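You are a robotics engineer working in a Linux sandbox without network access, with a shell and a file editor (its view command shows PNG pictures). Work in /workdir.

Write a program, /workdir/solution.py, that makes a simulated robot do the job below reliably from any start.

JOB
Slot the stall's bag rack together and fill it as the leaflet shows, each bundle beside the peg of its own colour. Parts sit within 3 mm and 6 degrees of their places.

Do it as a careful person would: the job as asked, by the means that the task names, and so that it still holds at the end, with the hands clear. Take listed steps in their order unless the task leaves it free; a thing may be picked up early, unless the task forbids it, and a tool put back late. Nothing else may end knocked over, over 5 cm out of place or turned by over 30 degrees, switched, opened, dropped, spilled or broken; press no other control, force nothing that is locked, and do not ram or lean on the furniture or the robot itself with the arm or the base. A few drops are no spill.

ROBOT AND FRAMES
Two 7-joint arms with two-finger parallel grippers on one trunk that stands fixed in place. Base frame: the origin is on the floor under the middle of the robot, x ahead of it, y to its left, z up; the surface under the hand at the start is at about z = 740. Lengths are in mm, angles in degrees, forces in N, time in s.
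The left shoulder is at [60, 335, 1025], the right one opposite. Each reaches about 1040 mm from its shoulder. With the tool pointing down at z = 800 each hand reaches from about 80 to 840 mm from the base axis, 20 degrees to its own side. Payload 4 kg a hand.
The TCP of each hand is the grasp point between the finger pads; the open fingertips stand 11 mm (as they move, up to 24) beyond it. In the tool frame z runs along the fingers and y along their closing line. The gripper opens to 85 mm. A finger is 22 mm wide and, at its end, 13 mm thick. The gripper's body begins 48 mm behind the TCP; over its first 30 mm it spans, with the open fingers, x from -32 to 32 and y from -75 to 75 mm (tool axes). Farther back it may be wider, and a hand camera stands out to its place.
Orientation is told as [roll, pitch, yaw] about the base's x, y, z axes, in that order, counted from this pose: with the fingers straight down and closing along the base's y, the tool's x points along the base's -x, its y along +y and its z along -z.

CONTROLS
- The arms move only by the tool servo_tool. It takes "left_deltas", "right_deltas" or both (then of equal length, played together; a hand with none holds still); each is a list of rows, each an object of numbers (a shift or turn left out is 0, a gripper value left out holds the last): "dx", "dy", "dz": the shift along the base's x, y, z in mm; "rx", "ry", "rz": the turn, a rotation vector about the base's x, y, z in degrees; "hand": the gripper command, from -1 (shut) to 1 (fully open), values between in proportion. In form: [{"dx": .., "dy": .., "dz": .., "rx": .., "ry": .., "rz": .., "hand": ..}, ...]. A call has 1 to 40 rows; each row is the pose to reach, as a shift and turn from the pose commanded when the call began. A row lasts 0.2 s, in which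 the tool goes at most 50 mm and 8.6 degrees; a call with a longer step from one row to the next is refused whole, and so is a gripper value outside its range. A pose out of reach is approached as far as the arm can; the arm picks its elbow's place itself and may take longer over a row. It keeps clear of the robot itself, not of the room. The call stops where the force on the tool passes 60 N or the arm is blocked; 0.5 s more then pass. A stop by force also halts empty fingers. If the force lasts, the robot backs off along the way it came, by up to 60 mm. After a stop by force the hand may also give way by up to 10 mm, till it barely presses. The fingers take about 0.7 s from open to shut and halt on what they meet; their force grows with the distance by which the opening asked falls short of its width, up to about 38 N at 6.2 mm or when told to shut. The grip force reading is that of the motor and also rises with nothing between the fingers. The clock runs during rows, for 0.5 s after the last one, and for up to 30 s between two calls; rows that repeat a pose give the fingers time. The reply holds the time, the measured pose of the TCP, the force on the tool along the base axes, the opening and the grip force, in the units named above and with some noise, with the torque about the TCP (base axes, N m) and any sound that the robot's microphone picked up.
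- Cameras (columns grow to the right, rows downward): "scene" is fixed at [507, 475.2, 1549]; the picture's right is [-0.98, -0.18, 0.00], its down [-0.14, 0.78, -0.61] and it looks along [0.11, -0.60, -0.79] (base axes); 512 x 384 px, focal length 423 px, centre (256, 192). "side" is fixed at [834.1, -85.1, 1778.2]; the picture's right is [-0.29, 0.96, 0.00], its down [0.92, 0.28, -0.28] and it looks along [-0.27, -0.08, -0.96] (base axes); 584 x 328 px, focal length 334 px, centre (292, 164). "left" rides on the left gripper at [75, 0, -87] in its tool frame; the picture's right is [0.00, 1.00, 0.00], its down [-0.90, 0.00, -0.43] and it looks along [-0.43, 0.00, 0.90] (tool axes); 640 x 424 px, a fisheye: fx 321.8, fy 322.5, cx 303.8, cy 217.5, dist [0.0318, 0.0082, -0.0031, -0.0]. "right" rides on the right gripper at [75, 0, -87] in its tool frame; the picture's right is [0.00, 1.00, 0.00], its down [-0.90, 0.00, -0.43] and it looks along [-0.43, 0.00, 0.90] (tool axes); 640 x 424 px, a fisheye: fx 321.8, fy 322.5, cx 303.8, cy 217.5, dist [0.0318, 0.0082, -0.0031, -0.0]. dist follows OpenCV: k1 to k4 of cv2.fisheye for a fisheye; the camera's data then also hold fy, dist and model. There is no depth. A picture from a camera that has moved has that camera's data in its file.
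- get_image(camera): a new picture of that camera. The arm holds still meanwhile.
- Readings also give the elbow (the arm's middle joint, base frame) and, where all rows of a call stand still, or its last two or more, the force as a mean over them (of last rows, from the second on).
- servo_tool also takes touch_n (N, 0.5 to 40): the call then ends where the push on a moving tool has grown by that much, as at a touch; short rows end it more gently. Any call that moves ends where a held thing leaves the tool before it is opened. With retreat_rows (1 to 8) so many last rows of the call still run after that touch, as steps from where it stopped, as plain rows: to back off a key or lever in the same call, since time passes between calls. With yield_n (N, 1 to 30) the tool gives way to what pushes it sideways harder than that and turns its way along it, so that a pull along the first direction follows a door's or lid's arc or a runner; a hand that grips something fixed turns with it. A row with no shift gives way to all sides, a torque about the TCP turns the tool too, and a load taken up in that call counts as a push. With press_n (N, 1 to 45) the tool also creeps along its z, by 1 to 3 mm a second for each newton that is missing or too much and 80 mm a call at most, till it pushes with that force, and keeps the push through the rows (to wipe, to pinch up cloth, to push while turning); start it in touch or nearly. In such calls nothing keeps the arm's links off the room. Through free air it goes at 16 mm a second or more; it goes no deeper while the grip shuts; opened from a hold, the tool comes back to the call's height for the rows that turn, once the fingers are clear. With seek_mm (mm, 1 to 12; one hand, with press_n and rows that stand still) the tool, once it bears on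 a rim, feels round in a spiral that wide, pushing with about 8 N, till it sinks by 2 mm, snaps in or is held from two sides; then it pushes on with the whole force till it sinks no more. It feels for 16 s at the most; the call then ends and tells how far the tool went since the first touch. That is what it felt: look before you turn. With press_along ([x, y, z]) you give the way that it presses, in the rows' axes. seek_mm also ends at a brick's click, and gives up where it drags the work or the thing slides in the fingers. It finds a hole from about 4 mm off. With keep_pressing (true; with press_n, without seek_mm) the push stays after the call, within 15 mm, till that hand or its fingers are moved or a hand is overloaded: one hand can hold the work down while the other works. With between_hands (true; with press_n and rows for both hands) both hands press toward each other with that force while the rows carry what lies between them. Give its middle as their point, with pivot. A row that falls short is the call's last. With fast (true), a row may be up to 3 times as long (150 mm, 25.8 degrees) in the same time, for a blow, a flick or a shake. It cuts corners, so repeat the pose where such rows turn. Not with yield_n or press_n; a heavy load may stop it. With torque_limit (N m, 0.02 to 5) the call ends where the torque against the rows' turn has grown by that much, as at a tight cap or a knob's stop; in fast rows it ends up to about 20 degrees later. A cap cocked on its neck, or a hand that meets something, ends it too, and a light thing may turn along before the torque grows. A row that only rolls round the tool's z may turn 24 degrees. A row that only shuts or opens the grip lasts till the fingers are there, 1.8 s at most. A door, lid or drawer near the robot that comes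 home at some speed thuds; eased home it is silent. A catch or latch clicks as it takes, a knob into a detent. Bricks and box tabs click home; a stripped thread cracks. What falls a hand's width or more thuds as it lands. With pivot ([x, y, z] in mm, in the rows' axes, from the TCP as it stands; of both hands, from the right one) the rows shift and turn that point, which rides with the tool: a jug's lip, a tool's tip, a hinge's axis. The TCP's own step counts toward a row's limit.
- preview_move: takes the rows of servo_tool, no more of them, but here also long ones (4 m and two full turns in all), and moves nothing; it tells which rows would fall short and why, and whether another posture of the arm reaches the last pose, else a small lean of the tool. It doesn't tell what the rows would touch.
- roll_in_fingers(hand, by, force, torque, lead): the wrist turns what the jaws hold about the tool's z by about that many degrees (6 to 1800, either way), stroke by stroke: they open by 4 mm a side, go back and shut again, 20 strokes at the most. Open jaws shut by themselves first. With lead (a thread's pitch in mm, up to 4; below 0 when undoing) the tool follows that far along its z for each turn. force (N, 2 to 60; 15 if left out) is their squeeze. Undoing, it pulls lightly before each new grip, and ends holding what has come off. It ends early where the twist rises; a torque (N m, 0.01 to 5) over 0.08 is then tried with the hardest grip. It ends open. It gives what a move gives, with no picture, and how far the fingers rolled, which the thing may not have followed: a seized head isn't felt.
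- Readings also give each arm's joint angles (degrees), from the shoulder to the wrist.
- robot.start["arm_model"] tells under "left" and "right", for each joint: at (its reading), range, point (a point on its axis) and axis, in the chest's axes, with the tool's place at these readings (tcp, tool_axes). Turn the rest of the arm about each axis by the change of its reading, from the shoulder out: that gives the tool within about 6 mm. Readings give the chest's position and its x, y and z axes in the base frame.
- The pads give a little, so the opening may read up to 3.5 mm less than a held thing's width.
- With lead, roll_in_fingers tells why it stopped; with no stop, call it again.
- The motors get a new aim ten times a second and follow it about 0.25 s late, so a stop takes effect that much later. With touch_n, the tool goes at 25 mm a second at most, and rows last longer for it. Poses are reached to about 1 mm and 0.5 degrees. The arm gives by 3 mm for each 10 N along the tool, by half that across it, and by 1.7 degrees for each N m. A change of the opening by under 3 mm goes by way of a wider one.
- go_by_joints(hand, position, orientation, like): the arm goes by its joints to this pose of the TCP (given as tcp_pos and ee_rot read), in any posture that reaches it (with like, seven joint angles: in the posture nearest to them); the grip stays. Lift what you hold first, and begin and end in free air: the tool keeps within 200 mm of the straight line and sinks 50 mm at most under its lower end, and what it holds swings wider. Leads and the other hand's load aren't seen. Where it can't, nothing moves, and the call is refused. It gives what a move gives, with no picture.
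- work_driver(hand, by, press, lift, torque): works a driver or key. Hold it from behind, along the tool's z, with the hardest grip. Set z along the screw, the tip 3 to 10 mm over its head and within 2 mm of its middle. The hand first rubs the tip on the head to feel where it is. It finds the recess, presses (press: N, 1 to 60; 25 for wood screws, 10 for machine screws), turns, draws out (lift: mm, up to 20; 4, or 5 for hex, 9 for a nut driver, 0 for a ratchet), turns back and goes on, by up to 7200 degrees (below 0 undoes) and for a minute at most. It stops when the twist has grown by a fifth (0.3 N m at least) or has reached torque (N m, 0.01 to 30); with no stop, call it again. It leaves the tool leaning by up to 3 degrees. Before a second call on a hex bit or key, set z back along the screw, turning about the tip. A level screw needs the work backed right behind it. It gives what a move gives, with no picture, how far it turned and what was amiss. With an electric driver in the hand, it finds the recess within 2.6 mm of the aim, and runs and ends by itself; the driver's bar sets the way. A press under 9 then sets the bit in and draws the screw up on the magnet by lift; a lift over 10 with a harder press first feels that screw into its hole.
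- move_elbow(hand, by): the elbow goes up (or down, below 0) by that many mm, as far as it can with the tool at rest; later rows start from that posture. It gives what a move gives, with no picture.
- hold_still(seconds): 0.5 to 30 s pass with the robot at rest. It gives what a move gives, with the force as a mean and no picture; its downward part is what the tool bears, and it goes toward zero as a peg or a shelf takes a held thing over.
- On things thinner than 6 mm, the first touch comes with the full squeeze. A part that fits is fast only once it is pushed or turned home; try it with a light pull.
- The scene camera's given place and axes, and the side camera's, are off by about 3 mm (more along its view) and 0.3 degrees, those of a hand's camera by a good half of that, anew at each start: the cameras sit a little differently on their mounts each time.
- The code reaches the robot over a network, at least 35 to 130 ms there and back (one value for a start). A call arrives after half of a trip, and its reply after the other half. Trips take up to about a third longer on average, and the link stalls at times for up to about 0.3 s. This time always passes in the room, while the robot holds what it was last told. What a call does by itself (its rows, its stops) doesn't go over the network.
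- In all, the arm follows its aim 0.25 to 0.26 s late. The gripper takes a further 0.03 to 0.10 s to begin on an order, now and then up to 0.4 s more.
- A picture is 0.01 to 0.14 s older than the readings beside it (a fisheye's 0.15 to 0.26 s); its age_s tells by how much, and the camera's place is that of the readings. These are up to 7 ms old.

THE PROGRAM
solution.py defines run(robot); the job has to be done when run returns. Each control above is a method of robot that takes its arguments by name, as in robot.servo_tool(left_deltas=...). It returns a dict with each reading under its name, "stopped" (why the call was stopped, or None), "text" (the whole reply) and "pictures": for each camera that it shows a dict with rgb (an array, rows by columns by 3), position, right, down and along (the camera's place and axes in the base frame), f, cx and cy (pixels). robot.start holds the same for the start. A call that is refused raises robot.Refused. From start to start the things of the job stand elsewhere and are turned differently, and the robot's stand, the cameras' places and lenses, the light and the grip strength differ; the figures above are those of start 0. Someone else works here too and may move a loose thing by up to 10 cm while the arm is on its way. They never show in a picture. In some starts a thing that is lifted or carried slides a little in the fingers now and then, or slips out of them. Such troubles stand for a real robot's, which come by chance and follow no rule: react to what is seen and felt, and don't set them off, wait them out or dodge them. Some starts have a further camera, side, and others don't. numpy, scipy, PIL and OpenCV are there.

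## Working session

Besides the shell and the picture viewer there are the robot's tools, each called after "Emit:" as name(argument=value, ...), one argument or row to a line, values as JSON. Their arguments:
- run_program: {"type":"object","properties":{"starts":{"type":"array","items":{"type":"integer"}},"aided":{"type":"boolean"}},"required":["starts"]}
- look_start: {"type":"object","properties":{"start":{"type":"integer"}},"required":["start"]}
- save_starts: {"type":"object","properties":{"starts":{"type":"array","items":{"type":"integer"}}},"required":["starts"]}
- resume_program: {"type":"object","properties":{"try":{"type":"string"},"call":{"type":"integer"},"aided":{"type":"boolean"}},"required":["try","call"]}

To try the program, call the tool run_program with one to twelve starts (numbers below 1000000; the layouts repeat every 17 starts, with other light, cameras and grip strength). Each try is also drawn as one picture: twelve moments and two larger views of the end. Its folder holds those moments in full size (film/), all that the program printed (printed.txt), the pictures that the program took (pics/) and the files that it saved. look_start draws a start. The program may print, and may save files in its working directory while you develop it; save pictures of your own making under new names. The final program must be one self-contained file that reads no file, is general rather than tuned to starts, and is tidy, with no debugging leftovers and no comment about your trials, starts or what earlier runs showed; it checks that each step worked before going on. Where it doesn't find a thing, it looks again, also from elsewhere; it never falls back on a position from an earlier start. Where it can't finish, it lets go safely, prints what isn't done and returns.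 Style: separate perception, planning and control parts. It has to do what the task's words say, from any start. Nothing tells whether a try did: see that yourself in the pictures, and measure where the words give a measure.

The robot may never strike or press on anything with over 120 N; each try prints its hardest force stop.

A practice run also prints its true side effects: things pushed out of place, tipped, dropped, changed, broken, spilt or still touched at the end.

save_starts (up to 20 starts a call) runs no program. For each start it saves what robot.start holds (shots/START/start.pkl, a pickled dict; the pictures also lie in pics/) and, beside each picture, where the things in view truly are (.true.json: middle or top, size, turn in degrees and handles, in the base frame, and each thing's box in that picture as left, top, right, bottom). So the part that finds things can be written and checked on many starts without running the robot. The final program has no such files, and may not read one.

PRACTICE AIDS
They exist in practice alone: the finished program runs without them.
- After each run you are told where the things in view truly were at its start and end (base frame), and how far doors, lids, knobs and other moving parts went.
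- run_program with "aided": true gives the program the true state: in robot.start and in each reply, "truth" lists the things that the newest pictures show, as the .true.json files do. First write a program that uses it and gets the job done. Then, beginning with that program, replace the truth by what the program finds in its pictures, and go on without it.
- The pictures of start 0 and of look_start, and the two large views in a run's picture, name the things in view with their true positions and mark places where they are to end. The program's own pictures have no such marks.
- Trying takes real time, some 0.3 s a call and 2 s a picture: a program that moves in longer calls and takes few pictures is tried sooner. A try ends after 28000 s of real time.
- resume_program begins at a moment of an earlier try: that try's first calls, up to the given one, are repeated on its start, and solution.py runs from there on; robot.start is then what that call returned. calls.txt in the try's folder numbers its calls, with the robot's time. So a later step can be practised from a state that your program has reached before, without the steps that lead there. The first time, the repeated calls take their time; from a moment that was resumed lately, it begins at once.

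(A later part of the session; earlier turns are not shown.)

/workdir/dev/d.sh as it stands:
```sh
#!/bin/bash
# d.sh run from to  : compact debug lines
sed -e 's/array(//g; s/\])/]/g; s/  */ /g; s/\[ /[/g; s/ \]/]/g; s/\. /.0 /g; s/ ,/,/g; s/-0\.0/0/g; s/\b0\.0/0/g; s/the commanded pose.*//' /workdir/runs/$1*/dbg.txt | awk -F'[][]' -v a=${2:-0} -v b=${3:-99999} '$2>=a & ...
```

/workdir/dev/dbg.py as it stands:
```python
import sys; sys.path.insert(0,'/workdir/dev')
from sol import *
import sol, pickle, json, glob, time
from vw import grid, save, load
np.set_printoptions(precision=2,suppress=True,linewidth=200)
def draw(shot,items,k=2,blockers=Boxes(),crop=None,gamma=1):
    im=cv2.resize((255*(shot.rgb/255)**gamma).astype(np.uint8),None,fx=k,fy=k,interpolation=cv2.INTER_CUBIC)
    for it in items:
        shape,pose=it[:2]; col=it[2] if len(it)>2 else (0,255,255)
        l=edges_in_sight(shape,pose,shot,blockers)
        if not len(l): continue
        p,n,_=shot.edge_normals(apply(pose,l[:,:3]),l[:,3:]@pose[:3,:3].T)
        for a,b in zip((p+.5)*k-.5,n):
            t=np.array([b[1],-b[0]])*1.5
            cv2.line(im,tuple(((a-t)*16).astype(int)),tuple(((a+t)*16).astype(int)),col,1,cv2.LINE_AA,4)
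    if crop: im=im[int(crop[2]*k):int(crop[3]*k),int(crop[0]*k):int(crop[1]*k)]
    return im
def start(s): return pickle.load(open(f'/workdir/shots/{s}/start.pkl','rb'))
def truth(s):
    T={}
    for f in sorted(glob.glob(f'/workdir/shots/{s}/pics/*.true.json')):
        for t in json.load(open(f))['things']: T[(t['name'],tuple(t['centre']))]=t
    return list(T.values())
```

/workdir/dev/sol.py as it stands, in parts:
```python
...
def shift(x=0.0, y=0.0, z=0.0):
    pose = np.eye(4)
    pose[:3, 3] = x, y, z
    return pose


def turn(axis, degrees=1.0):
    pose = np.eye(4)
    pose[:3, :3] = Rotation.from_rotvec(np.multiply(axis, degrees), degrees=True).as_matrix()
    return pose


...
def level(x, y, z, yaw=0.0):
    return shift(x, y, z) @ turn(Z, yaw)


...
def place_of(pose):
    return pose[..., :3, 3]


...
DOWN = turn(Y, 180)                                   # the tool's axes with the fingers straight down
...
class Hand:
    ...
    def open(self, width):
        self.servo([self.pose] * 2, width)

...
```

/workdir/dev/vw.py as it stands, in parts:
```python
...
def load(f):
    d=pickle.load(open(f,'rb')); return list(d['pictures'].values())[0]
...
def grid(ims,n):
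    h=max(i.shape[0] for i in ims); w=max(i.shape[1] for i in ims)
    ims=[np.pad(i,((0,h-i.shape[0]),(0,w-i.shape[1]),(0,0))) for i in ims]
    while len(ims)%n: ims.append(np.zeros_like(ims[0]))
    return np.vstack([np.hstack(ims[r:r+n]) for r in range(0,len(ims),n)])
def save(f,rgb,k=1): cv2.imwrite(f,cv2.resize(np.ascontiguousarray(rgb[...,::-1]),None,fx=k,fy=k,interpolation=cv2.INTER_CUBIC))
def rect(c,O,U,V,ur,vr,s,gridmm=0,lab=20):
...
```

Emit:
run_program(
  starts=[0,2,3,5,12,13],
  aided=true,
)

```text
start 0: the program ran to its end; ended at 1069 s after 558 calls; force stops 0; side effects: none; picture: runs/010_start0/film.png
truly, at the start (base frame, mm): rack base middle [581.0, -138.0, 751.0], turned -90.0 degrees; cross wall middle [460.0, 125.0, 778.0], turned -90.0 degrees; cross wall middle [500.0, 125.0, 778.0], turned -90.0 degrees; cross wall middle [540.0, 125.0, 778.0], turned -90.0 degrees; cross wall middle [580.0, 125.0, 778.0], turned -90.0 degrees; cross wall middle [620.0, 125.0, 778.0], turned -90.0 degrees; slotted side middle [660.0, 125.0, 780.0], turned -90.0 degrees; slotted side middle [700.0, 125.0, 780.0], turned -90.0 degrees; stall sign middle [742.0, 125.0, 781.0], turned -90.0 degrees; sign post middle [671.0, -320.0, 816.0], turned -90.0 degrees; sign post middle [723.0, -320.0, 816.0], turned -90.0 degrees; orange bag bundle middle [604.0, -501.0, 791.0], turned -93.0 degrees; orange marker peg middle [515.0, -320.0, 763.0], turned -90.0 degrees; purple bag bundle middle [460.0, -493.0, 791.0], turned -70.0 degrees; purple marker peg middle [619.0, -320.0, 763.0], turned -90.0 degrees; green bag bundle middle [764.0, -421.0, 791.0], turned -26.0 degrees
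truly, at the end (base frame, mm): rack base middle [580.0, -138.0, 751.0], turned -90.0 degrees; cross wall middle [471.0, -121.0, 794.0], turned -90.0 degrees; cross wall middle [519.0, -122.0, 794.0], turned 90.0 degrees; cross wall middle [567.0, -123.0, 794.0], turned -90.0 degrees; cross wall middle [615.0, -123.0, 794.0], turned 90.0 degrees; cross wall middle [663.0, -124.0, 794.0], turned 90.0 degrees; slotted side middle [567.0, -211.0, 782.0], turned -1.0 degrees; slotted side middle [568.0, -34.0, 782.0], turned 179.0 degrees; stall sign middle [699.0, -127.0, 897.0], turned -90.0 degrees; sign post middle [698.0, -183.0, 818.0], turned 90.0 degrees; sign post middle [699.0, -64.0, 818.0], turned -90.0 degrees; orange bag bundle middle [497.0, -121.0, 813.0], turned 90.0 degrees; orange marker peg middle [493.0, -244.0, 765.0], turned 60.0 degrees; purple bag bundle middle [545.0, -119.0, 813.0], turned 89.0 degrees; purple marker peg middle [542.0, -245.0, 765.0], turned -46.0 degrees; green bag bundle middle [590.0, -124.0, 813.0], turned 90.0 degrees
Setback: the orange bundle is not where it was put
Setback: no way was found to bring the orange bundle into the rack
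Not done: ['orange bundle']
real 1219 cpu 149 calls 559

start 2: the program ran to its end; ended at 652 s after 264 calls; force stops 0; side effects: none; picture: runs/010_start2/film.png
truly, at the start (base frame, mm): rack base middle [477.0, -128.0, 751.0], turned -90.0 degrees; cross wall middle [360.0, 125.0, 778.0], turned -90.0 degrees; cross wall middle [400.0, 125.0, 778.0], turned -90.0 degrees; cross wall middle [440.0, 125.0, 778.0], turned -90.0 degrees; cross wall middle [480.0, 125.0, 778.0], turned -90.0 degrees; cross wall middle [520.0, 125.0, 778.0], turned -90.0 degrees; slotted side middle [560.0, 125.0, 780.0], turned -90.0 degrees; slotted side middle [600.0, 125.0, 780.0], turned -90.0 degrees; stall sign middle [642.0, 125.0, 781.0], turned -90.0 degrees; sign post middle [571.0, -320.0, 816.0], turned -90.0 degrees; sign post middle [623.0, -320.0, 816.0], turned -90.0 degrees; orange bag bundle middle [550.0, -462.0, 791.0], turned -90.0 degrees; orange marker peg middle [443.0, -427.0, 757.0], turned -77.0 degrees; purple bag bundle middle [377.0, -504.0, 791.0], turned 86.0 degrees; purple marker peg middle [519.0, -320.0, 763.0], turned -90.0 degrees; green bag bundle middle [665.0, -452.0, 791.0], turned 126.0 degrees
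truly, at the end (base frame, mm): rack base middle [477.0, -137.0, 751.0], turned -91.0 degrees; cross wall middle [360.0, 125.0, 778.0], turned -90.0 degrees; cross wall middle [400.0, 125.0, 778.0], turned -90.0 degrees; cross wall middle [440.0, 125.0, 778.0], turned -90.0 degrees; cross wall middle [480.0, 125.0, 778.0], turned -90.0 degrees; cross wall middle [520.0, 125.0, 778.0], turned -90.0 degrees; slotted side middle [465.0, -33.0, 782.0], turned 179.0 degrees; slotted side middle [462.0, -210.0, 782.0], turned -1.0 degrees; stall sign middle [642.0, 125.0, 781.0], turned -90.0 degrees; sign post middle [571.0, -320.0, 816.0], turned -90.0 degrees; sign post middle [623.0, -320.0, 816.0], turned -90.0 degrees; orange bag bundle middle [550.0, -462.0, 791.0], turned -90.0 degrees; orange marker peg middle [443.0, -427.0, 757.0], turned -77.0 degrees; purple bag bundle middle [377.0, -504.0, 791.0], turned 86.0 degrees; purple marker peg middle [519.0, -320.0, 763.0], turned -90.0 degrees; green bag bundle middle [665.0, -452.0, 791.0], turned 126.0 degrees
LOST side width 0.0 at [ 491. -201.  877.]
Setback: the side slipped out
Setback: the right hand fell short
Setback: the right hand fell short
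Setback: the side does not go in
Setback: the side does not go in
Setback: no way was found to bring the side into the rack
Not done: ['side', 'wall', 'wall', 'wall', 'wall', 'wall', 'red peg', 'green peg', 'purple peg', 'orange peg', 'post', 'post', 'sign', 'red bundle', 'green bundle', 'purple bundle', 'orange bundle']
real 851 cpu 123 calls 265

start 3: the program ran to its end; ended at 2023 s after 1015 calls; force stops 0; side effects: none; picture: runs/010_start3/film.png
truly, at the start (base frame, mm): rack base middle [533.0, 59.0, 751.0], turned -94.0 degrees; cross wall middle [410.0, 325.0, 778.0], turned -90.0 degrees; cross wall middle [450.0, 325.0, 778.0], turned -90.0 degrees; cross wall middle [490.0, 325.0, 778.0], turned -90.0 degrees; cross wall middle [530.0, 325.0, 778.0], turned -90.0 degrees; cross wall middle [570.0, 325.0, 778.0], turned -90.0 degrees; slotted side middle [610.0, 325.0, 780.0], turned -90.0 degrees; slotted side middle [650.0, 325.0, 780.0], turned -90.0 degrees; stall sign middle [692.0, 325.0, 781.0], turned -90.0 degrees; sign post middle [621.0, -120.0, 816.0], turned -90.0 degrees; sign post middle [673.0, -120.0, 816.0], turned -90.0 degrees; orange bag bundle middle [610.0, -249.0, 791.0], turned 36.0 degrees; orange marker peg middle [465.0, -120.0, 763.0], turned -90.0 degrees; purple bag bundle middle [423.0, -255.0, 791.0], turned -90.0 degrees; purple marker peg middle [569.0, -120.0, 763.0], turned -90.0 degrees; green bag bundle middle [784.0, -231.0, 791.0], turned -91.0 degrees
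truly, at the end (base frame, mm): rack base middle [533.0, 59.0, 751.0], turned -94.0 degrees; cross wall middle [425.0, 82.0, 794.0], turned 86.0 degrees; cross wall middle [473.0, 79.0, 794.0], turned -94.0 degrees; cross wall middle [616.0, 68.0, 794.0], turned 86.0 degrees; cross wall middle [520.0, 75.0, 794.0], turned 86.0 degrees; cross wall middle [568.0, 72.0, 794.0], turned 86.0 degrees; slotted side middle [514.0, -13.0, 782.0], turned 176.0 degrees; slotted side middle [527.0, 163.0, 782.0], turned -4.0 degrees; stall sign middle [631.0, 320.0, 764.0], turned -90.0 degrees; sign post middle [657.0, 125.0, 818.0], turned -94.0 degrees; sign post middle [648.0, 5.0, 818.0], turned -94.0 degrees; orange bag bundle middle [610.0, -249.0, 791.0], turned 36.0 degrees; orange marker peg middle [439.0, -42.0, 765.0], turned 57.0 degrees; purple bag bundle middle [607.0, -360.0, 791.0], turned 0.0 degrees; purple marker peg middle [488.0, -45.0, 765.0], turned -49.0 degrees; green bag bundle middle [784.0, -231.0, 791.0], turned -91.0 degrees
Setback: the sign does not go in
Setback: the sign does not go in
Setback: the sign does not go in
Setback: the sign does not go in
Setback: the sign does not go in
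OFF sign [ 4.7 -0.5 -0.6 -1.   0.2 -0.9]
Setback: the sign does not go in
OFF sign [-3.9 -0.4 -0.1  0.1 -0.1 -0.2]
Setback: the sign does not go in
Setback: the sign does not go in
Setback: the sign is not where it was put
Setback: the sign is stuck
LOST sign width 0.0 at [596. 323. 878.]
Setback: the sign slipped out
Setback: no way was found to bring the sign into the rack
Not done: ['sign', 'red bundle', 'green bundle', 'purple bundle', 'orange bundle']
real 2194 cpu 258 calls 1016

start 5: the program ran to its end; ended at 1089 s after 585 calls; force stops 0; side effects: none; picture: runs/010_start5/film.png
truly, at the start (base frame, mm): rack base middle [425.0, 19.0, 751.0], turned -90.0 degrees; cross wall middle [310.0, 275.0, 778.0], turned -90.0 degrees; cross wall middle [350.0, 275.0, 778.0], turned -90.0 degrees; cross wall middle [390.0, 275.0, 778.0], turned -90.0 degrees; cross wall middle [430.0, 275.0, 778.0], turned -90.0 degrees; cross wall middle [470.0, 275.0, 778.0], turned -90.0 degrees; slotted side middle [510.0, 275.0, 780.0], turned -90.0 degrees; slotted side middle [550.0, 275.0, 780.0], turned -90.0 degrees; stall sign middle [592.0, 275.0, 781.0], turned -90.0 degrees; sign post middle [521.0, -170.0, 816.0], turned -90.0 degrees; sign post middle [573.0, -170.0, 816.0], turned -90.0 degrees; orange bag bundle middle [477.0, -344.0, 791.0], turned -72.0 degrees; orange marker peg middle [380.0, -139.0, 757.0], turned 114.0 degrees; purple bag bundle middle [300.0, -316.0, 791.0], turned -79.0 degrees; purple marker peg middle [469.0, -170.0, 763.0], turned -90.0 degrees; green bag bundle middle [644.0, -294.0, 791.0], turned -40.0 degrees
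truly, at the end (base frame, mm): rack base middle [422.0, 20.0, 751.0], turned -89.0 degrees; cross wall middle [313.0, 34.0, 794.0], turned -89.0 degrees; cross wall middle [360.0, 35.0, 794.0], turned -89.0 degrees; cross wall middle [408.0, 35.0, 794.0], turned -89.0 degrees; cross wall middle [456.0, 36.0, 794.0], turned 91.0 degrees; cross wall middle [504.0, 36.0, 794.0], turned 91.0 degrees; slotted side middle [410.0, -54.0, 782.0], turned -179.0 degrees; slotted side middle [407.0, 124.0, 782.0], turned 1.0 degrees; stall sign middle [541.0, 36.0, 885.0], turned -89.0 degrees; sign post middle [540.0, 96.0, 818.0], turned 91.0 degrees; sign post middle [541.0, -24.0, 818.0], turned -89.0 degrees; orange bag bundle middle [336.0, 35.0, 813.0], turned 91.0 degrees; orange marker peg middle [338.0, -88.0, 765.0], turned -65.0 degrees; purple bag bundle middle [384.0, 37.0, 813.0], turned 90.0 degrees; purple marker peg middle [386.0, -88.0, 765.0], turned 45.0 degrees; green bag bundle middle [432.0, 39.0, 813.0], turned 90.0 degrees
Setback: the sign does not go in
Not done: []
real 1254 cpu 149 calls 586

start 12: the program ran to its end; ended at 2450 s after 1071 calls; force stops 0; side effects: cr sign is still touched; picture: runs/010_start12/film.png
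truly, at the start (base frame, mm): rack base middle [427.0, -83.0, 751.0], turned -88.0 degrees; cross wall middle [310.0, 175.0, 778.0], turned -90.0 degrees; cross wall middle [350.0, 175.0, 778.0], turned -90.0 degrees; cross wall middle [390.0, 175.0, 778.0], turned -90.0 degrees; cross wall middle [430.0, 175.0, 778.0], turned -90.0 degrees; cross wall middle [470.0, 175.0, 778.0], turned -90.0 degrees; slotted side middle [510.0, 175.0, 780.0], turned -90.0 degrees; slotted side middle [550.0, 175.0, 780.0], turned -90.0 degrees; stall sign middle [592.0, 175.0, 781.0], turned -90.0 degrees; sign post middle [521.0, -270.0, 816.0], turned -90.0 degrees; sign post middle [573.0, -270.0, 816.0], turned -90.0 degrees; orange bag bundle middle [481.0, -439.0, 791.0], turned -73.0 degrees; orange marker peg middle [365.0, -270.0, 763.0], turned -90.0 degrees; purple bag bundle middle [333.0, -451.0, 791.0], turned 83.0 degrees; purple marker peg middle [459.0, -232.0, 749.0], turned 4.0 degrees; green bag bundle middle [665.0, -367.0, 791.0], turned 13.0 degrees
truly, at the end (base frame, mm): rack base middle [427.0, -83.0, 751.0], turned -88.0 degrees; cross wall middle [318.0, -72.0, 794.0], turned -88.0 degrees; cross wall middle [365.0, -70.0, 794.0], turned -88.0 degrees; cross wall middle [413.0, -69.0, 794.0], turned -88.0 degrees; cross wall middle [509.0, -66.0, 794.0], turned -88.0 degrees; cross wall middle [461.0, -67.0, 794.0], turned -88.0 degrees; slotted side middle [410.0, 20.0, 782.0], turned 2.0 degrees; slotted side middle [416.0, -157.0, 782.0], turned 2.0 degrees; stall sign middle [495.0, 181.0, 808.0], turned -90.0 degrees; sign post middle [544.0, -5.0, 818.0], turned -88.0 degrees; sign post middle [547.0, -125.0, 818.0], turned -88.0 degrees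; orange bag bundle middle [481.0, -439.0, 791.0], turned -73.0 degrees; orange marker peg middle [346.0, -192.0, 765.0], turned -149.0 degrees; purple bag bundle middle [333.0, -451.0, 791.0], turned 83.0 degrees; purple marker peg middle [393.0, -192.0, 765.0], turned -164.0 degrees; green bag bundle middle [665.0, -367.0, 791.0], turned 13.0 degrees
Setback: the sign does not go in
Setback: the sign is not where it was put
Setback: the fingers missed the sign
Setback: the sign does not go in
Setback: the sign is not where it was put
Setback: the sign is stuck
Setback: the sign does not go in
Setback: the sign does not go in
Setback: the sign does not go in
Setback: the sign does not go in
Setback: the sign does not go in
Setback: the sign does not go in
Setback: the sign does not go in
Setback: the sign does not go in
Not done: ['sign', 'red bundle', 'green bundle', 'purple bundle', 'orange bundle']
real 2344 cpu 239 calls 1072

start 13: the program ran to its end; ended at 1286 s after 649 calls; force stops 0; side effects: none; picture: runs/010_start13/film.png
truly, at the start (base frame, mm): rack base middle [543.0, -54.0, 751.0], turned 90.0 degrees; cross wall middle [360.0, 225.0, 778.0], turned -90.0 degrees; cross wall middle [400.0, 225.0, 778.0], turned -90.0 degrees; cross wall middle [440.0, 225.0, 778.0], turned -90.0 degrees; cross wall middle [480.0, 222.0, 778.0], turned -89.0 degrees; cross wall middle [520.0, 225.0, 778.0], turned -90.0 degrees; slotted side middle [560.0, 225.0, 780.0], turned -90.0 degrees; slotted side middle [600.0, 225.0, 780.0], turned -90.0 degrees; stall sign middle [642.0, 225.0, 781.0], turned -90.0 degrees; sign post middle [571.0, -220.0, 816.0], turned -90.0 degrees; sign post middle [623.0, -220.0, 816.0], turned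 -90.0 degrees; orange bag bundle middle [514.0, -357.0, 791.0], turned -91.0 degrees; orange marker peg middle [415.0, -220.0, 763.0], turned -90.0 degrees; purple bag bundle middle [389.0, -381.0, 791.0], turned -94.0 degrees; purple marker peg middle [519.0, -220.0, 763.0], turned -90.0 degrees; green bag bundle middle [750.0, -294.0, 791.0], turned 174.0 degrees
truly, at the end (base frame, mm): rack base middle [543.0, -54.0, 751.0], turned 90.0 degrees; cross wall middle [459.0, -69.0, 794.0], turned 90.0 degrees; cross wall middle [507.0, -69.0, 794.0], turned 90.0 degrees; cross wall middle [652.0, -68.0, 794.0], turned 90.0 degrees; cross wall middle [556.0, -69.0, 794.0], turned 90.0 degrees; cross wall middle [603.0, -69.0, 794.0], turned -90.0 degrees; slotted side middle [556.0, -157.0, 782.0], turned -180.0 degrees; slotted side middle [555.0, 20.0, 782.0], turned 0.0 degrees; stall sign middle [423.0, -68.0, 897.0], turned -90.0 degrees; sign post middle [424.0, -130.0, 818.0], turned -90.0 degrees; sign post middle [423.0, -10.0, 818.0], turned 90.0 degrees; orange bag bundle middle [629.0, -68.0, 813.0], turned -90.0 degrees; orange marker peg middle [628.0, 53.0, 765.0], turned -89.0 degrees; purple bag bundle middle [581.0, -69.0, 813.0], turned -90.0 degrees; purple marker peg middle [579.0, 53.0, 765.0], turned 119.0 degrees; green bag bundle middle [533.0, -65.0, 813.0], turned 91.0 degrees
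LOST green peg width 0.2 at [ 365. -166.  897.]
Setback: the green peg slipped out
Setback: no way was found to bring the post into the rack
Setback: the sign does not go in
Not done: []
real 1420 cpu 192 calls 650
```

```bash
cd /workdir/dev; for s in 0 5 13; do echo == $s; ./d.sh 010_start$s | grep -v "register" | sed -n '/MOVE sign/,/MOVE red bundle/p' | sed 's/stopped in.*//' | cut -c1-130 | head -60; done
```

```text
== 0
[376] MOVE sign left rack [0 132.0 135.] 8 drop 0 t 713.7
[378] confirm sign (0.89, 46, [-0.5, -1.8, 0, -0.3, 0, 0.2])
[388] in hand sign 93 (0.62, [0.2, 0.4, 0.]) (0.58, [0.6, 0.3, 0.4]) 
[388] change [-0.4 0.7 2.3 0.1 0 0.]
[391] in hand sign 87 (0.61, [0.3, 0.1, 0.]) (0.68, [1.1, -0.1, 0.4]) 
[391] change [1.1 -0.7 0.5 -0.2 0 -0.4]
[393] short -11.9 [0.1 0.1 -11.9]
[395] in hand sign 75 (0.77, [0.1, 0, 0.]) (0.64, [2.5, -4.2, 0.8]) 
[395] home True [-1.3 -0.4 -10.6 0 0 0.3]
[399] in hand sign 86 (0.52, [0.1, -0.2, -0.]) (0.6, [3.0, -1.2, 0.3]) 
[399] change [-0.8 0.3 0 0.1 0 0.2]
[401] servo left [-9.4 0.9 -10.9 -0.2 0.3 0.2] [-0.4 0.5 1.] 
[401] short 2.4 [0.9 -0.2 2.4]
[403] in hand sign 76 (0.72, [0.2, -0.4, 0.1]) (0.81, [2.0, -0.8, 0.6]) 
[403] home True [1.0 0.8 1.3 0.4 0.3 -0.3]
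[404] servo left [-9.7 0.5 -11.6 0 0 0.3] [0.1 0.2 0.5] 
[408] verify 0.51 127 [1.3 0.2 1.6 0 -0.1 -0.]
[408] MOVE red bundle right rack [0 72.0 52.] 19 drop 27.0 t 768.6
== 5
[398] MOVE sign left rack [0 132.0 135.] 0 drop 0 t 744.2
[400] confirm sign (1.0, 54, [-1.8, -1.6, 0, -0.8, 0, 0.1])
[403] servo left [1.4 3.0 -1.5 -0.8 -0.2 0.1] [-4.3 0.1 2.7] 
[404] servo left [-1.8 -3.5 1.3 0.8 0 -0.] [0.2 0.9 -0.4] 
[412] in hand sign 98 (0.61, [-0.2, 0.6, -0.]) (0.68, [-0.6, 1.7, 0.7]) 
[412] change [1.2 -1.2 1.5 0 0 0.2]
[415] in hand sign 97 (0.77, [0, 0.4, 0.1]) (0.6, [-0.5, -2.8, 0.7]) 
[415] change [0.2 0.4 0.5 0.1 -0.1 0.2]
[417] short -11.9 [-0.1 -0.1 -11.9]
[419] in hand sign 88 (0.8, [0, 0.1, 0.]) (0.77, [-0.2, 0.7, 0.4]) 
[419] home True [-0.3 0.4 -12.0 0.1 0 -0.2]
[423] in hand sign 99 (0.72, [-0.1, 0.1, 0.2]) (0.65, [-0.9, -1.9, 1.4]) 
[423] change [0.3 0.9 1.1 0.1 -0.2 -0.2]
[425] short -11.9 [0 0 -11.9]
[427] in hand sign 88 (0.8, [0, 0.2, -0.]) (0.81, [0, 0.3, -0.]) 
[427] home True [-1.0 1.2 -11.3 0.1 0 0.3]
[431] in hand sign 100 (0.72, [-0.1, -0.2, 0.1]) (0.7, [-0.2, -0.1, 0.4]) 
[431] change [0.8 0.6 -0.6 0.1 -0.1 0.1]
[434] in hand sign 99 (0.78, [0., 0., 0.]) (0.77, [0., -0., 0.]) 
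[434] change [0 -0.4 -0.8 0 0 -0.3]
[436] short -11.9 [0.3 -0.1 -11.9]
[438] in hand sign 89 (0.81, [-0.1, 0, 0.]) (0.83, [-0.2, -0.1, 0.2]) 
[438] home True [-0.8 0.3 -11.3 0 0 -0.]
[442] in hand sign 100 (0.74, [0, -0.1, 0.1]) (0.74, [0, -0.2, 0.1]) 
[442] change [1.4 0.6 0.2 0 -0.1 0.]
[445] in hand sign 99 (0.77, [0, 0.1, 0.]) (0.77, [0.1, 0.1, -0.]) 
[445] change [-0.5 0 0 0.1 0 0.]
[447] short -11.9 [0.2 -0.1 -11.9]
[449] in hand sign 89 (0.82, [0.1, 0, -0.]) (0.81, [0.2, -0.1, -0.2]) 
[449] home True [-0.9 0.7 -11.8 0.1 0 0.1]
[450] Setback: the sign does not go in
[450] MOVE away sign stand
[454] in hand sign 20 (1.0, [-0.1, 0, 0.]) (1.0, [-0.3, 3.1, 0.4]) 
[454] change [-0.1 0 0 0 0 0.]
[456] in hand sign 20 (0.95, [-0.1, 0, 0.]) (0.95, [-0.3, -1.7, 0.4]) 
[456] change [-0.1 0 0 0 0 -0.]
[458] servo left [-0.5 -0.3 -11.5 -0.1 0.4 -0.] [0.3 0.4 -0.4] 
[458] short -0.5 [0.2 0.4 -0.5]
[459] in hand sign 20 (1.0, [-0.1, 0, 0.]) (1.0, [-0.3, -0.3, 0.4]) 
[459] home True [0.1 -0.2 -0.6 0.1 0.4 0.]
[460] servo left [0.1 -0.4 -14.9 0.1 -0.5 0.] [-0.3 -0.1 -0.3] 
[463] verify 0.55 40 [-0.3 -0.1 0 0 0.2 0.1]
[463] MOVE sign left rack [0 132.0 135.] 1 drop 0 t 860.7
[465] confirm sign (0.98, 43, [-0.7, -4.2, 0, 0.2, 0, -0.1])
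[472] in hand sign 30 (0.93, [0., -0., 0.]) (0.84, [-0.7, -5.0, 4.1]) 
[472] change [3.0 0.7 -1.1 0.1 0 -0.1]
[474] in hand sign 30 (0.73, [-0., 0., -0.]) (1.0, [-3.0, -7.5, 7.9]) SLID
[474] change [3.0 -0.6 -4.0 0 -7.9 -0.]
[476] in hand sign 18 (0.94, [0.2, 0, 0.]) (1.0, [0.5, 3.1, -1.5]) 
[476] change [0 -0.6 0.4 0 0 0.3]
[478] servo left [1.2 -0.3 -12.9 -0.1 0.1 -0.] [0.1 0.1 -1.] 
[478] short 0.9 [0.3 -0.7 0.9]
[479] in hand sign 18 (0.94, [-0.1, 0, -0.]) (0.89, [0.3, 3.5, -0.6]) 
[479] home True [-0.9 0 0.4 0.1 0 -0.2]
[483] verify 0.98 50 [1.8 -0.3 -0.3 -0.1 0.1 -0.1]
[483] MOVE red bundle right rack [0 72.0 52.] 19 drop 27.0 t 895.0
== 13
[459] MOVE sign left rack [0 132.0 135.] 1 drop 0 t 940.8
[462] confirm sign (0.98, 61, [-0.4, -0.2, 0, -0.1, 0, -0.1])
[472] in hand sign 87 (0.7, [0.4, -0.1, 0.]) (0.69, [0.6, -0.7, -0.3]) 
[472] change [-0.2 -1.0 0.5 0 0 0.]
[475] in hand sign 81 (0.77, [0.3, -0.1, 0.]) (0.64, [3.1, 5.7, -5.8]) 
[475] change [2.3 1.0 -0.8 0 0 -0.1]
[477] short -11.9 [0.1 0.1 -11.9]
[479] in hand sign 70 (0.86, [0, -0.2, -0.1]) (0.83, [0, -0.8, -0.3]) 
[479] home True [-0.3 -0.4 -11.4 -0.1 -0.1 -0.]
[483] in hand sign 83 (0.78, [0, -0.1, -0.]) (0.78, [0.8, 1.4, -1.7]) 
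[483] change [-0.2 -0.4 -0.1 0 0 -0.1]
[485] short -11.8 [0 -0.1 -11.8]
[487] in hand sign 70 (0.83, [0, -0.1, -0.]) (0.85, [0.1, -0.4, -0.2]) 
[487] home True [-1.0 0.2 -11.8 -0.1 0 -0.1]
[491] in hand sign 82 (0.73, [-0.1, -0.2, -0.]) (0.74, [0.2, 0, -0.6]) 
[491] change [1.1 0.3 -0.7 0 0 -0.1]
[494] in hand sign 86 (0.72, [-0., -0., 0.]) (0.69, [1.6, 3.1, -3.]) 
[494] change [-0.2 -0.6 -0.2 0 0 0.3]
[496] short -11.9 [0 0 -11.9]
[498] in hand sign 72 (0.83, [0.1, -0.1, -0.]) (0.85, [0.3, 0, -0.3]) 
[498] home True [-0.6 -0.2 -11.8 0 0 -0.1]
[502] in hand sign 89 (0.67, [-0.1, 0.2, 0.]) (0.73, [-0.4, 0.3, 0.4]) 
[502] change [-0.9 -1.6 -0.9 0 0 -0.1]
[505] in hand sign 86 (0.8, [0., -0., 0.]) (0.66, [1.1, 1.3, -2.3]) 
[505] change [0.2 0.7 0 0 0 -0.2]
[507] short -11.9 [-0.2 0 -11.9]
[509] in hand sign 74 (0.77, [0.2, -0.2, -0.1]) (0.78, [0.6, 0.1, -1.1]) 
[509] home True [0.9 -0.1 -11.5 0 -0.1 0.4]
[510] Setback: the sign does not go in
[510] MOVE away sign stand
[516] in hand sign 133 (0.72, [-0.1, 0.5, 0.1]) (0.71, [-0.1, 0.6, 0.1]) 
[516] change [-0.1 0 0.5 0 -0.1 -0.1]
[519] in hand sign 125 (0.7, [-0.8, 0, -0.1]) (0.7, [-0.9, 0, -0.2]) 
[519] change [-0.8 0.1 0 0 0.1 -0.]
[521] servo left [0.2 -0.1 -29.1 0 0 0.3] [0.4 0.1 1.1] 
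[521] short 17.1 [0.2 -0.1 17.1]
[522] servo left [-0.2 4.0 17.7 0.1 0 -0.1] [0.2 0.3 -0.1] 
[522] sought -0.6 [-3.9 0 -0.6]
[522] short -0.6 [-3.9 0 -0.6]
[524] in hand sign 96 (0.78, [0.9, 0.1, -0.1]) (0.75, [1.2, -0.4, -0.7]) 
[524] home True [0.9 3.8 -0.5 -0.1 -0.1 -0.2]
[525] servo left [-0.6 -1.3 -14.7 0 0 0.] [-0.6 -0.2 0.6] 
[529] verify 0.71 137 [1.4 -0.7 0.1 -0.2 0.1 -0.1]
[529] MOVE sign left rack [0 132.0 135.] 1 drop 0 t 1066.9
[531] confirm sign (1.0, 69, [0, -0.4, -0.1, -0.2, 0.1, -0.1])
[542] in hand sign 114 (0.65, [-0.1, 0.3, 0.2]) (0.7, [1.9, 0.5, 0.4]) 
[542] change [-0.3 0.6 0.7 0 -0.2 -0.4]
[545] in hand sign 118 (0.69, [-0.2, 0.6, 0.1]) (0.74, [3.1, 0.7, 0.3]) 
[545] change [-0.6 0.5 -0.1 0 -0.1 0.1]
[547] servo left [0.5 -1.0 -12.2 -0.3 -0.1 0.2] [-0.1 0.2 0.] 
[547] short 0.2 [1.0 -0.6 0.2]
[549] in hand sign 111 (0.68, [0, 0, 0.1]) (0.77, [4.1, -0.3, 0.3]) 
[549] home True [-0.3 -0.3 0.4 0.3 0 0.]
[550] servo left [0 0.2 -15.0 0.3 0.2 0.1] [-0.1 0.8 0.5] 
[554] verify 0.86 155 [3.1 -0.3 0 -0.6 0 0.2]
[554] MOVE red bundle right rack [0 72.0 52.] 19 drop 27.0 t 1110.0
```

View /workdir/runs/010_start5/film.png

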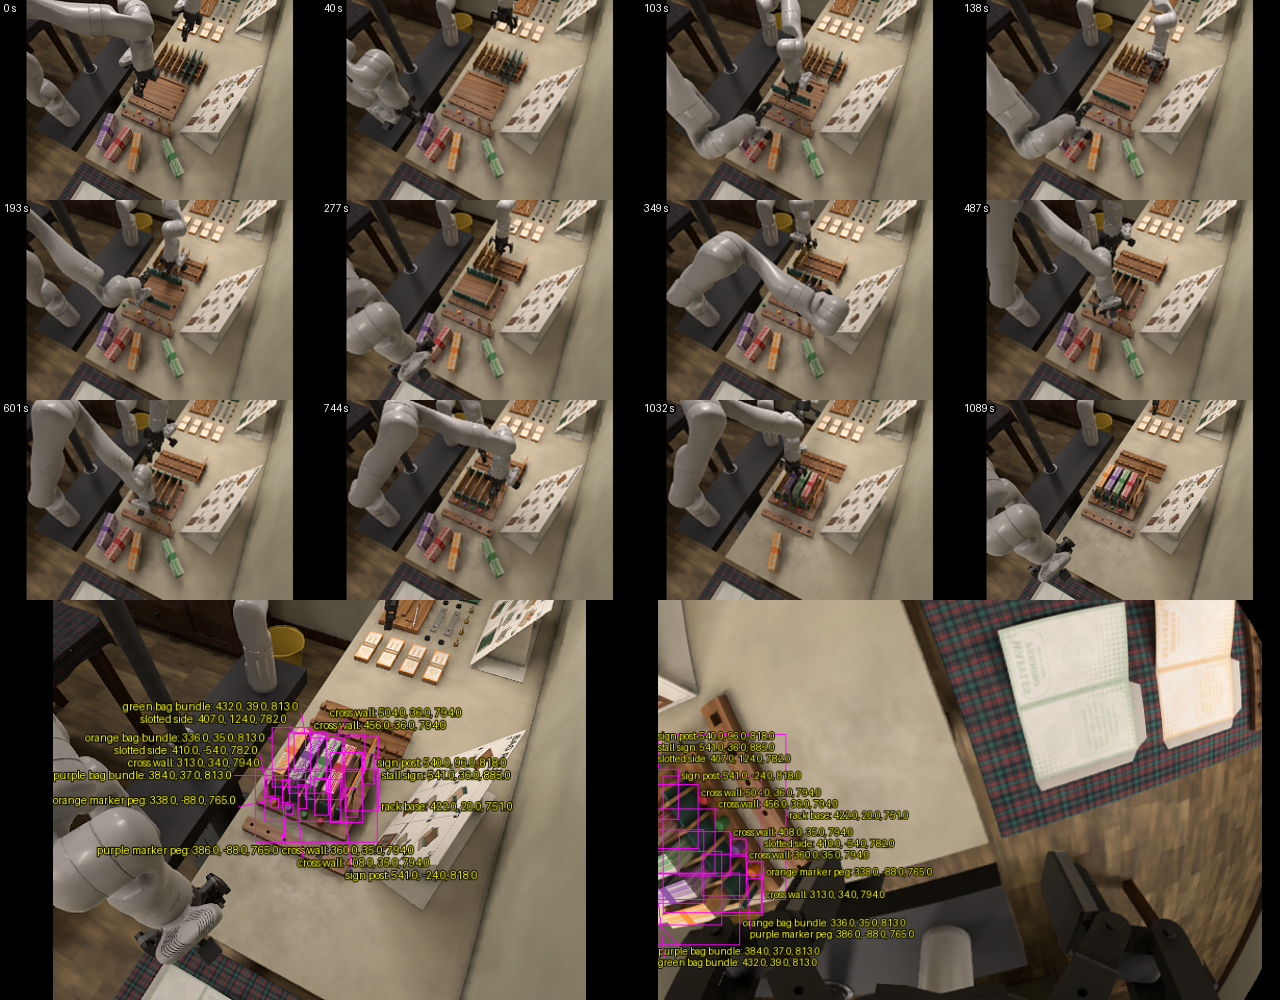

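```bash
cd /workdir/dev; cat >> rp.py <<'E'
def pose_of(rep,s):
    roll,pitch,yaw=rep[f'{s}_ee_rot']; return shift(*rep[f'{s}_tcp_pos'])@turn(Z,yaw)@turn(Y,pitch)@turn(X,roll)@DOWN
def rawlog(run): return pickle.load(open(sorted(glob.glob(f'/workdir/runs/{run}*/log.pkl'))[-1],'rb'))
def pic(log,i):
    p=dict(list(log[i][2]['pictures'].values())[0]); p['rgb']=cv2.imdecode(p['rgb'],1); return p
def tr(log,i,name=''): return [t for t in log[i][2].get('truth') or [] if name in t['name']]
E
cat > n.py <<'E'
from rp import *
from vw import rect
ims=[]
for run,i in (('010_start0',388),('010_start5',412),('010_start13',472),('010_start13',542)):
    log=rawlog(run); p=pic(log,i); t=tr(log,i,'sign'); t=[a for a in t if 'stall' in a['name']][0]; print({k:v for k,v in t.items() if k!='box'})
    P=level(*t['centre'],t['turn'] if 'turn' in t else t['yaw'])
    ims.append(rect(p,place_of(P),P[:3,0],-Z,(-115,115),(-45,50),2.6,0))
save('../v/a.png',grid(ims,2))
E
python3 n.py
```

```text
{'name': 'stall sign', 'centre': [698.0, -123.0, 974.0], 'size': [200.0, 4.0, 70.0], 'yaw': -90.0, 'tilt': 0, 'foot_top_z': [939.0, 1009.0]}
{'name': 'stall sign', 'centre': [541.0, 36.0, 975.0], 'size': [200.0, 4.0, 70.0], 'yaw': 91.0, 'tilt': 0, 'foot_top_z': [940.0, 1010.0]}
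{'name': 'stall sign', 'centre': [423.0, -70.0, 973.0], 'size': [200.0, 4.0, 70.0], 'yaw': -90.0, 'tilt': 0, 'foot_top_z': [937.0, 1008.0]}
{'name': 'stall sign', 'centre': [424.0, -68.0, 974.0], 'size': [200.0, 4.0, 70.0], 'yaw': -90.0, 'tilt': 0, 'foot_top_z': [938.0, 1009.0]}
```

View /workdir/v/a.png

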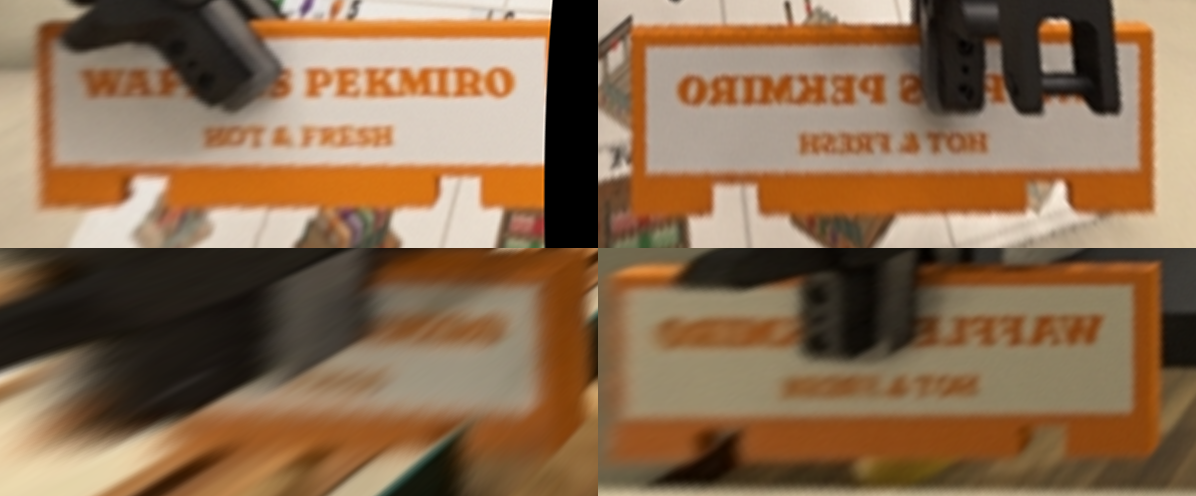

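```bash
cd /workdir/dev; for s in 0 2 3 5 12 13; do echo == $s; ./d.sh 010_start$s | grep "SLID\|LOST\|Setback\|OFF\|missing" | grep -v "sign" | cut -c1-130 | head -30; done; echo; ./d.sh 010_start2 20 130 | grep -v register | sed 's/stopped in.*//'| cut -c1-130 | head -70
```

```text
== 0
[22] missing [] ['table', 'rack', 'leaflet', 'bar', 'stand']
[85] in hand wall 22 (0.82, [0.1, 0, -0.]) (0.96, [-0.9, -4.4, 0.8]) SLID
[93] in hand wall 20 (0.65, [0.1, 0, 0.]) (0.84, [-1.1, 2.5, 1.2]) SLID
[164] in hand wall 23 (0.78, [0.1, 0, -0.]) (0.96, [-4.5, -3.0, 1.9]) SLID
[166] in hand wall 24 (0.75, [0., -0., -0.]) (0.88, [1.0, 2.4, -4.7]) SLID
[168] in hand wall 24 (0.83, [-0., 0., 0.]) (1.0, [0.5, 2.2, 1.1]) SLID
[190] in hand wall 118 (0.67, [-0.8, -0.7, -0.2]) (0.79, [-1.1, -1.9, 0.3]) SLID
[201] in hand wall 122 (0.68, [-0.3, -0.4, -0.2]) (0.85, [-0.6, 0.1, -1.8]) SLID
[231] in hand green peg 61 (0.39, [-0.1, -0.2, -0.]) (0.51, [3.5, -3.3, 0.3]) SLID
[237] in hand green peg 62 (0.39, [0.3, 0.4, -0.]) (0.63, [-3.7, 3.6, -3.4]) SLID
[422] in hand red bundle 155 (0.45, [0.3, -0.3, 0.2]) (0.69, [-3.1, -1.3, -0.2]) SLID
[500] in hand orange bundle 157 (0.46, [-0.1, -0.1, 0.]) (0.59, [-2.0, -1.3, 0.]) SLID
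[508] Setback: the orange bundle is not where it was put
[532] missing ['orange bundle'] ['table', 'rack', 'leaflet', 'bar']
[532] Setback: no way was found to bring the orange bundle into the rack
[556] missing ['orange bundle'] ['table', 'rack', 'leaflet', 'bar']
== 2
[22] missing [] ['table', 'rack', 'leaflet', 'bar', 'stand']
[31] LOST side width 0 at [491.0 -201.0 877.]
[31] Setback: the side slipped out
[54] missing ['side'] ['table', 'rack', 'leaflet', 'bar', 'stand']
[63] Setback: the right hand fell short
[64] Setback: the right hand fell short
[70] in hand side 185 (0.3, [0.2, -0.4, 0.]) (0.73, [2.1, -3.8, 0.5]) SLID
[106] in hand side 186 (0.58, [0.2, 0.4, 0.1]) (0.68, [0.5, 2.0, -0.6]) SLID
[130] Setback: the side does not go in
[196] Setback: the side does not go in
[238] Setback: no way was found to bring the side into the rack
[262] missing ['side'] ['table', 'rack', 'leaflet', 'bar', 'stand']
== 3
[24] missing [] ['table', 'rack', 'leaflet', 'bar', 'stand']
[69] in hand side 125 (0.68, [0.1, -0.7, 0.2]) (0.84, [-0.2, -0.6, 1.4]) SLID
[86] in hand wall 138 (0.32, [-0.2, 0.1, -0.]) (0.46, [-0.5, -8.7, 0.]) SLID
[89] in hand wall 138 (0.46, [-0.1, -0.2, 0.]) (0.79, [-4.1, -8.5, 0.1]) SLID
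[121] in hand wall 138 (0.49, [-0.4, -0.2, -0.1]) (0.77, [-1.6, -2.5, 2.3]) SLID
[200] in hand wall 130 (0.65, [0.2, -0.2, 0.1]) (0.81, [-5.3, -0.3, 0.2]) SLID
[230] in hand purple peg 56 (0.68, [0.3, 0.4, -0.]) (0.8, [-0.4, 1.9, -1.8]) SLID
[262] in hand orange peg 40 (0.72, [0.3, 0.1, 0.]) (0.85, [0.9, -0.4, -3.3]) SLID
[288] in hand red peg 65 (0.66, [0, 0.1, -0.]) (0.81, [-0.7, 1.0, -3.]) SLID
[344] in hand green peg 54 (0.54, [0.1, 0.3, -0.]) (0.66, [-0.1, 0.5, -3.7]) SLID
[368] in hand post 106 (0.47, [-0.1, 0.2, 0.]) (0.63, [-4.8, -3.1, 1.2]) SLID
[371] in hand post 115 (0.56, [0, 0.1, -0.]) (0.66, [2.4, 1.9, -0.7]) SLID
[404] in hand post 119 (0.4, [-0.1, 0, 0.]) (0.55, [-6.6, -1.6, -0.2]) SLID
[957] missing [] ['table', 'rack', 'leaflet', 'bar', 'stand']
== 5
[23] missing [] ['table', 'rack', 'leaflet', 'bar', 'stand']
[35] in hand side 187 (0.42, [0.6, -0.4, 0.1]) (0.72, [0.7, -2.9, 2.6]) SLID
[46] in hand side 159 (0.65, [0.3, -0.5, 0.]) (0.8, [-0.5, -0.6, 2.]) SLID
[62] in hand side 187 (0.4, [0.3, -0.2, 0.1]) (0.71, [0.3, -2.9, 2.6]) SLID
[76] in hand side 185 (0.22, [-0.5, -0.1, -0.1]) (0.45, [-3.3, -12.3, 1.9]) SLID
[79] in hand side 201 (0.35, [0, -0.1, 0.1]) (0.75, [1.0, -3.9, 0.7]) SLID
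[236] in hand red peg 20 (0.7, [0.2, -0.1, 0.]) (0.82, [0.6, -0.4, 2.2]) SLID
[290] in hand green peg 21 (0.48, [0.2, 0, 0.]) (0.6, [-3.5, -5.7, 8.1]) SLID
[294] in hand green peg 59 (0.34, [0, 0.1, -0.]) (0.67, [3.2, 5.8, -5.7]) SLID
[302] in hand green peg 20 (0.4, [0.1, 0.3, -0.]) (0.57, [-4.5, -6.7, 5.]) SLID
[306] in hand green peg 60 (0.38, [-0.1, 0.1, 0.]) (0.68, [3.4, 7.2, -5.1]) SLID
[522] in hand green bundle 150 (0.41, [0.2, 0.4, -0.1]) (0.65, [5.9, -0.7, -0.1]) SLID
[572] in hand orange bundle 162 (0.45, [0., 1., 0.]) (0.65, [-2.5, 1.6, 0.5]) SLID
== 12
[23] missing [] ['table', 'rack', 'leaflet', 'bar', 'stand']
[88] in hand purple peg 62 (0.71, [0.3, 0.2, -0.]) (0.83, [0.1, 0.6, -2.9]) SLID
[117] in hand red peg 38 (0.55, [0.2, 0, 0.]) (0.68, [-0.9, -1.0, 5.5]) SLID
[166] in hand red peg 25 (0.36, [-0., -0., -0.]) (0.88, [1.4, -2.2, -3.1]) SLID
[191] in hand side 159 (0.6, [0.2, 0.2, -0.]) (0.76, [1.7, 0.3, -0.2]) SLID
[223] in hand side 130 (0.55, [0.1, -0.4, 0.1]) (0.75, [-0.4, -0.6, 1.6]) SLID
[598] missing [] ['table', 'rack', 'leaflet', 'bar', 'stand']
[630] missing [] ['table', 'rack', 'leaflet', 'bar', 'stand']
[735] missing [] ['table', 'rack', 'leaflet', 'bar', 'stand']
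== 13
[23] missing [] ['table', 'rack', 'leaflet', 'bar', 'stand']
[70] in hand side 134 (0.45, [0.1, 0.2, -0.1]) (0.62, [0.7, 0.9, -2.4]) SLID
[118] in hand wall 128 (0.53, [0, -0.1, 0.1]) (0.74, [-3.2, -0.3, 0.5]) SLID
[148] in hand wall 113 (0.45, [-0.3, -0.1, 0.]) (0.78, [-0.9, -3.0, 2.7]) SLID
[230] LOST green peg width 0.2 at [365.0 -166.0 897.]
[230] Setback: the green peg slipped out
[254] missing ['post'] ['table', 'rack', 'leaflet', 'bar', 'stand']
[295] in hand green peg 53 (0.43, [-0.3, -0.3, 0.]) (0.69, [-0.8, -2.0, -3.9]) SLID
[329] in hand orange peg 62 (0.71, [-0., -0., -0.]) (0.82, [-0.4, -0.4, -3.7]) SLID
[354] in hand purple peg 26 (0.69, [0.2, 0.1, -0.]) (0.81, [-0.5, 0.8, -3.5]) SLID
[388] Setback: no way was found to bring the post into the rack
[411] missing [] ['table', 'rack', 'leaflet', 'bar', 'stand']
[441] in hand post 103 (0.45, [0.3, 0, -0.1]) (0.6, [1.4, -9.8, 0.3]) SLID
[444] in hand post 109 (0.55, [0, -0.1, -0.1]) (0.71, [-0.3, -5.6, -1.7]) SLID
[566] in hand red bundle 161 (0.15, [-0.4, 0, 0.]) (0.64, [-1.9, -10.8, 0.7]) SLID
[614] in hand purple bundle 157 (0.5, [0.1, 0.4, -0.]) (0.65, [-2.4, 0.7, -0.3]) SLID
[635] in hand orange bundle 155 (0.5, [0.1, -0.3, 0.]) (0.68, [-2.5, -1.0, 0.1]) SLID

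[22] missing [] ['table', 'rack', 'leaflet', 'bar', 'stand']
[22] MOVE side right rack [88.0 0 20.] 2 drop 0 t 56.2
[26] confirm side (0.91, 139, [0.9, 0.9, 0.2, 1.0, -0.1, -0.1])
[31] servo right [1.1 -1.2 0.2 -0.1 -0.1 0.2] [0 -0.1 -0.3] 
[31] LOST side width 0 at [491.0 -201.0 877.]
[31] Setback: the side slipped out
[54] missing ['side'] ['table', 'rack', 'leaflet', 'bar', 'stand']
[54] MOVE side right rack [88.0 0 20.] 2 drop 0 t 144.7
[58] confirm side (0.88, 139, [-0.1, 0.1, 0.2, -0.9, -0.1, 0.])
[63] servo right [-1.6 0.2 -6.7 0.1 -0.7 0.1] [-1.7 -1.1 11.6] 
[63] Setback: the right hand fell short
[63] MOVE away side stand
[64] servo right [2.1 0.2 7.0 0.3 0.4 -0.2] [0 1.0 0.1] 
[64] Setback: the right hand fell short
[64] MOVE away side stand
[70] in hand side 185 (0.3, [0.2, -0.4, 0.]) (0.73, [2.1, -3.8, 0.5]) SLID
[70] change [1.8 0.1 -3.9 0.1 -0.5 0.]
[73] in hand side 195 (0.7, [-0.1, -0.3, 0.2]) (0.69, [0.1, -0.4, 0.3]) 
[73] change [0 0 -0.2 0 -0.2 0.]
[76] in hand side 180 (0.64, [0.1, -0.2, 0.1]) (0.69, [-0.2, -0.2, 0.3]) 
[76] change [0.1 0 -0.2 0 -0.1 0.1]
[78] servo right [-2.6 0 -10.6 -0.2 0.1 0.2] [0.3 0 0.4] 
[78] short -1.2 [0 0.5 -1.2]
[80] in hand side 150 (0.57, [-0.2, 0.1, -0.]) (0.63, [-1.4, 0.8, 1.]) 
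[80] home True [0.3 0.1 -1.1 0.2 0.1 -0.1]
[81] servo right [-2.8 0 -14.7 0 0 0.] [0 0.1 0.4] 
[85] verify 0.62 266 [-0.8 0.3 -0.5 1.5 0.7 -0.4]
[85] MOVE side right rack [88.0 0 20.] 2 drop 0 t 222.9
[87] confirm side (0.85, 108, [-0.5, -0.3, 0.1, -0.6, 0, -0.4])
[96] in hand side 180 (0.53, [-0.1, 0.5, 0.]) (0.53, [-0.1, 0.6, 0.]) 
[96] change [0.1 0.1 2.8 0 0 0.]
[97] servo right [0.4 -0.8 -40.3 -0.2 -0.2 -0.2] [-0.8 -0.2 1.6] 
[99] in hand side 189 (0.6, [0.3, -0.9, 0.2]) (0.57, [0.1, -1.4, 0.]) 
[99] change [0.8 0.5 -1.9 0.1 -0.2 -0.2]
[100] servo right [-0.4 -0.9 -48.3 -0.3 0 0.] [1.0 -0.3 0.5] 
[101] servo right [-0.8 -1.2 -80.3 -0.3 0 0.] [-0.2 1.1 0.8] 
[101] short 68.3 [-0.5 1.0 68.3]
[102] servo right [-0.7 -3.2 0.2 0.5 0.5 0.8] [-2.0 0.5 7.1] 
[102] sought 68.1 [-1.2 4.2 68.1]
[103] servo right [0.5 0.1 -36.8 -0.1 0.1 -0.3] [-0.1 -0.8 -0.6] 
[104] servo right [-0.1 -3.2 -36.7 -0.1 0.2 -0.2] [-0.2 0.4 -0.3] 
[106] in hand side 186 (0.58, [0.2, 0.4, 0.1]) (0.68, [0.5, 2.0, -0.6]) SLID
[106] change [0.2 0.4 0.7 0.1 0.6 -0.1]
[107] servo right [-0.3 -3.1 -7.6 0.7 0 0.] [0.4 3.9 -0.9] 
[108] servo right [-0.1 -3.2 -39.6 0.8 0.1 0.] [0.3 3.5 1.] 
[108] short 27.6 [-0.3 3.0 27.6]
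[109] sought 28.0 [1.4 1.6 28.]
[113] in hand side 185 (0.7, [0, -0.3, 0.]) (0.68, [0, -0.4, 0.]) 
[113] change [0.5 1.8 -2.3 0 0 0.4]
[116] in hand side 176 (0.69, [0, -0.2, 0.]) (0.74, [-0.4, -0.4, -0.1]) 
[116] change [-0.5 2.9 1.4 -0.1 0 -0.]
[117] servo right [-0.5 -4.8 -6.1 1.0 0 -0.1] [-0.2 2.3 0.6] 
[118] servo right [-0.2 -5.0 -38.1 1.0 0 -0.1] [-0.1 0.4 0.6] 
[118] short 26.1 [-0.5 4.9 26.1]
[119] sought 26.2 [-0.7 7.1 26.2]
[120] servo right [-3.4 1.0 2.2 0 -0.2 0.] [2.0 -0.4 2.6] 
[123] in hand side 186 (0.67, [0, 0.1, -0.]) (0.68, [0, 0.2, -0.]) 
[123] change [-0.5 0.2 0.4 0.1 0 0.3]
[124] servo right [-1.2 -3.6 -1.1 0.8 -0.2 -0.1] [0.8 6.3 1.9] 
[126] in hand side 177 (0.72, [-0., -0., 0.]) (0.72, [-0., -0., 0.]) 
[126] change [-1.2 -1.4 0.6 0 0 -0.2]
[127] servo right [1.1 -3.5 -6.8 1.1 -0.2 0.1] [-0.1 1.4 0.6] 
[128] servo right [1.3 -3.7 -38.7 1.1 -0.2 0.1] [-0.6 2.3 0.7] 
[128] short 26.7 [1.1 3.5 26.7]
[129] sought 27.3 [-0.3 2.8 27.3]
[130] servo right [-3.2 0.2 2.1 0 -0.5 -0.3] [1.8 1.2 3.6] 
[130] Setback: the side does not go in
[130] MOVE away side stand
```

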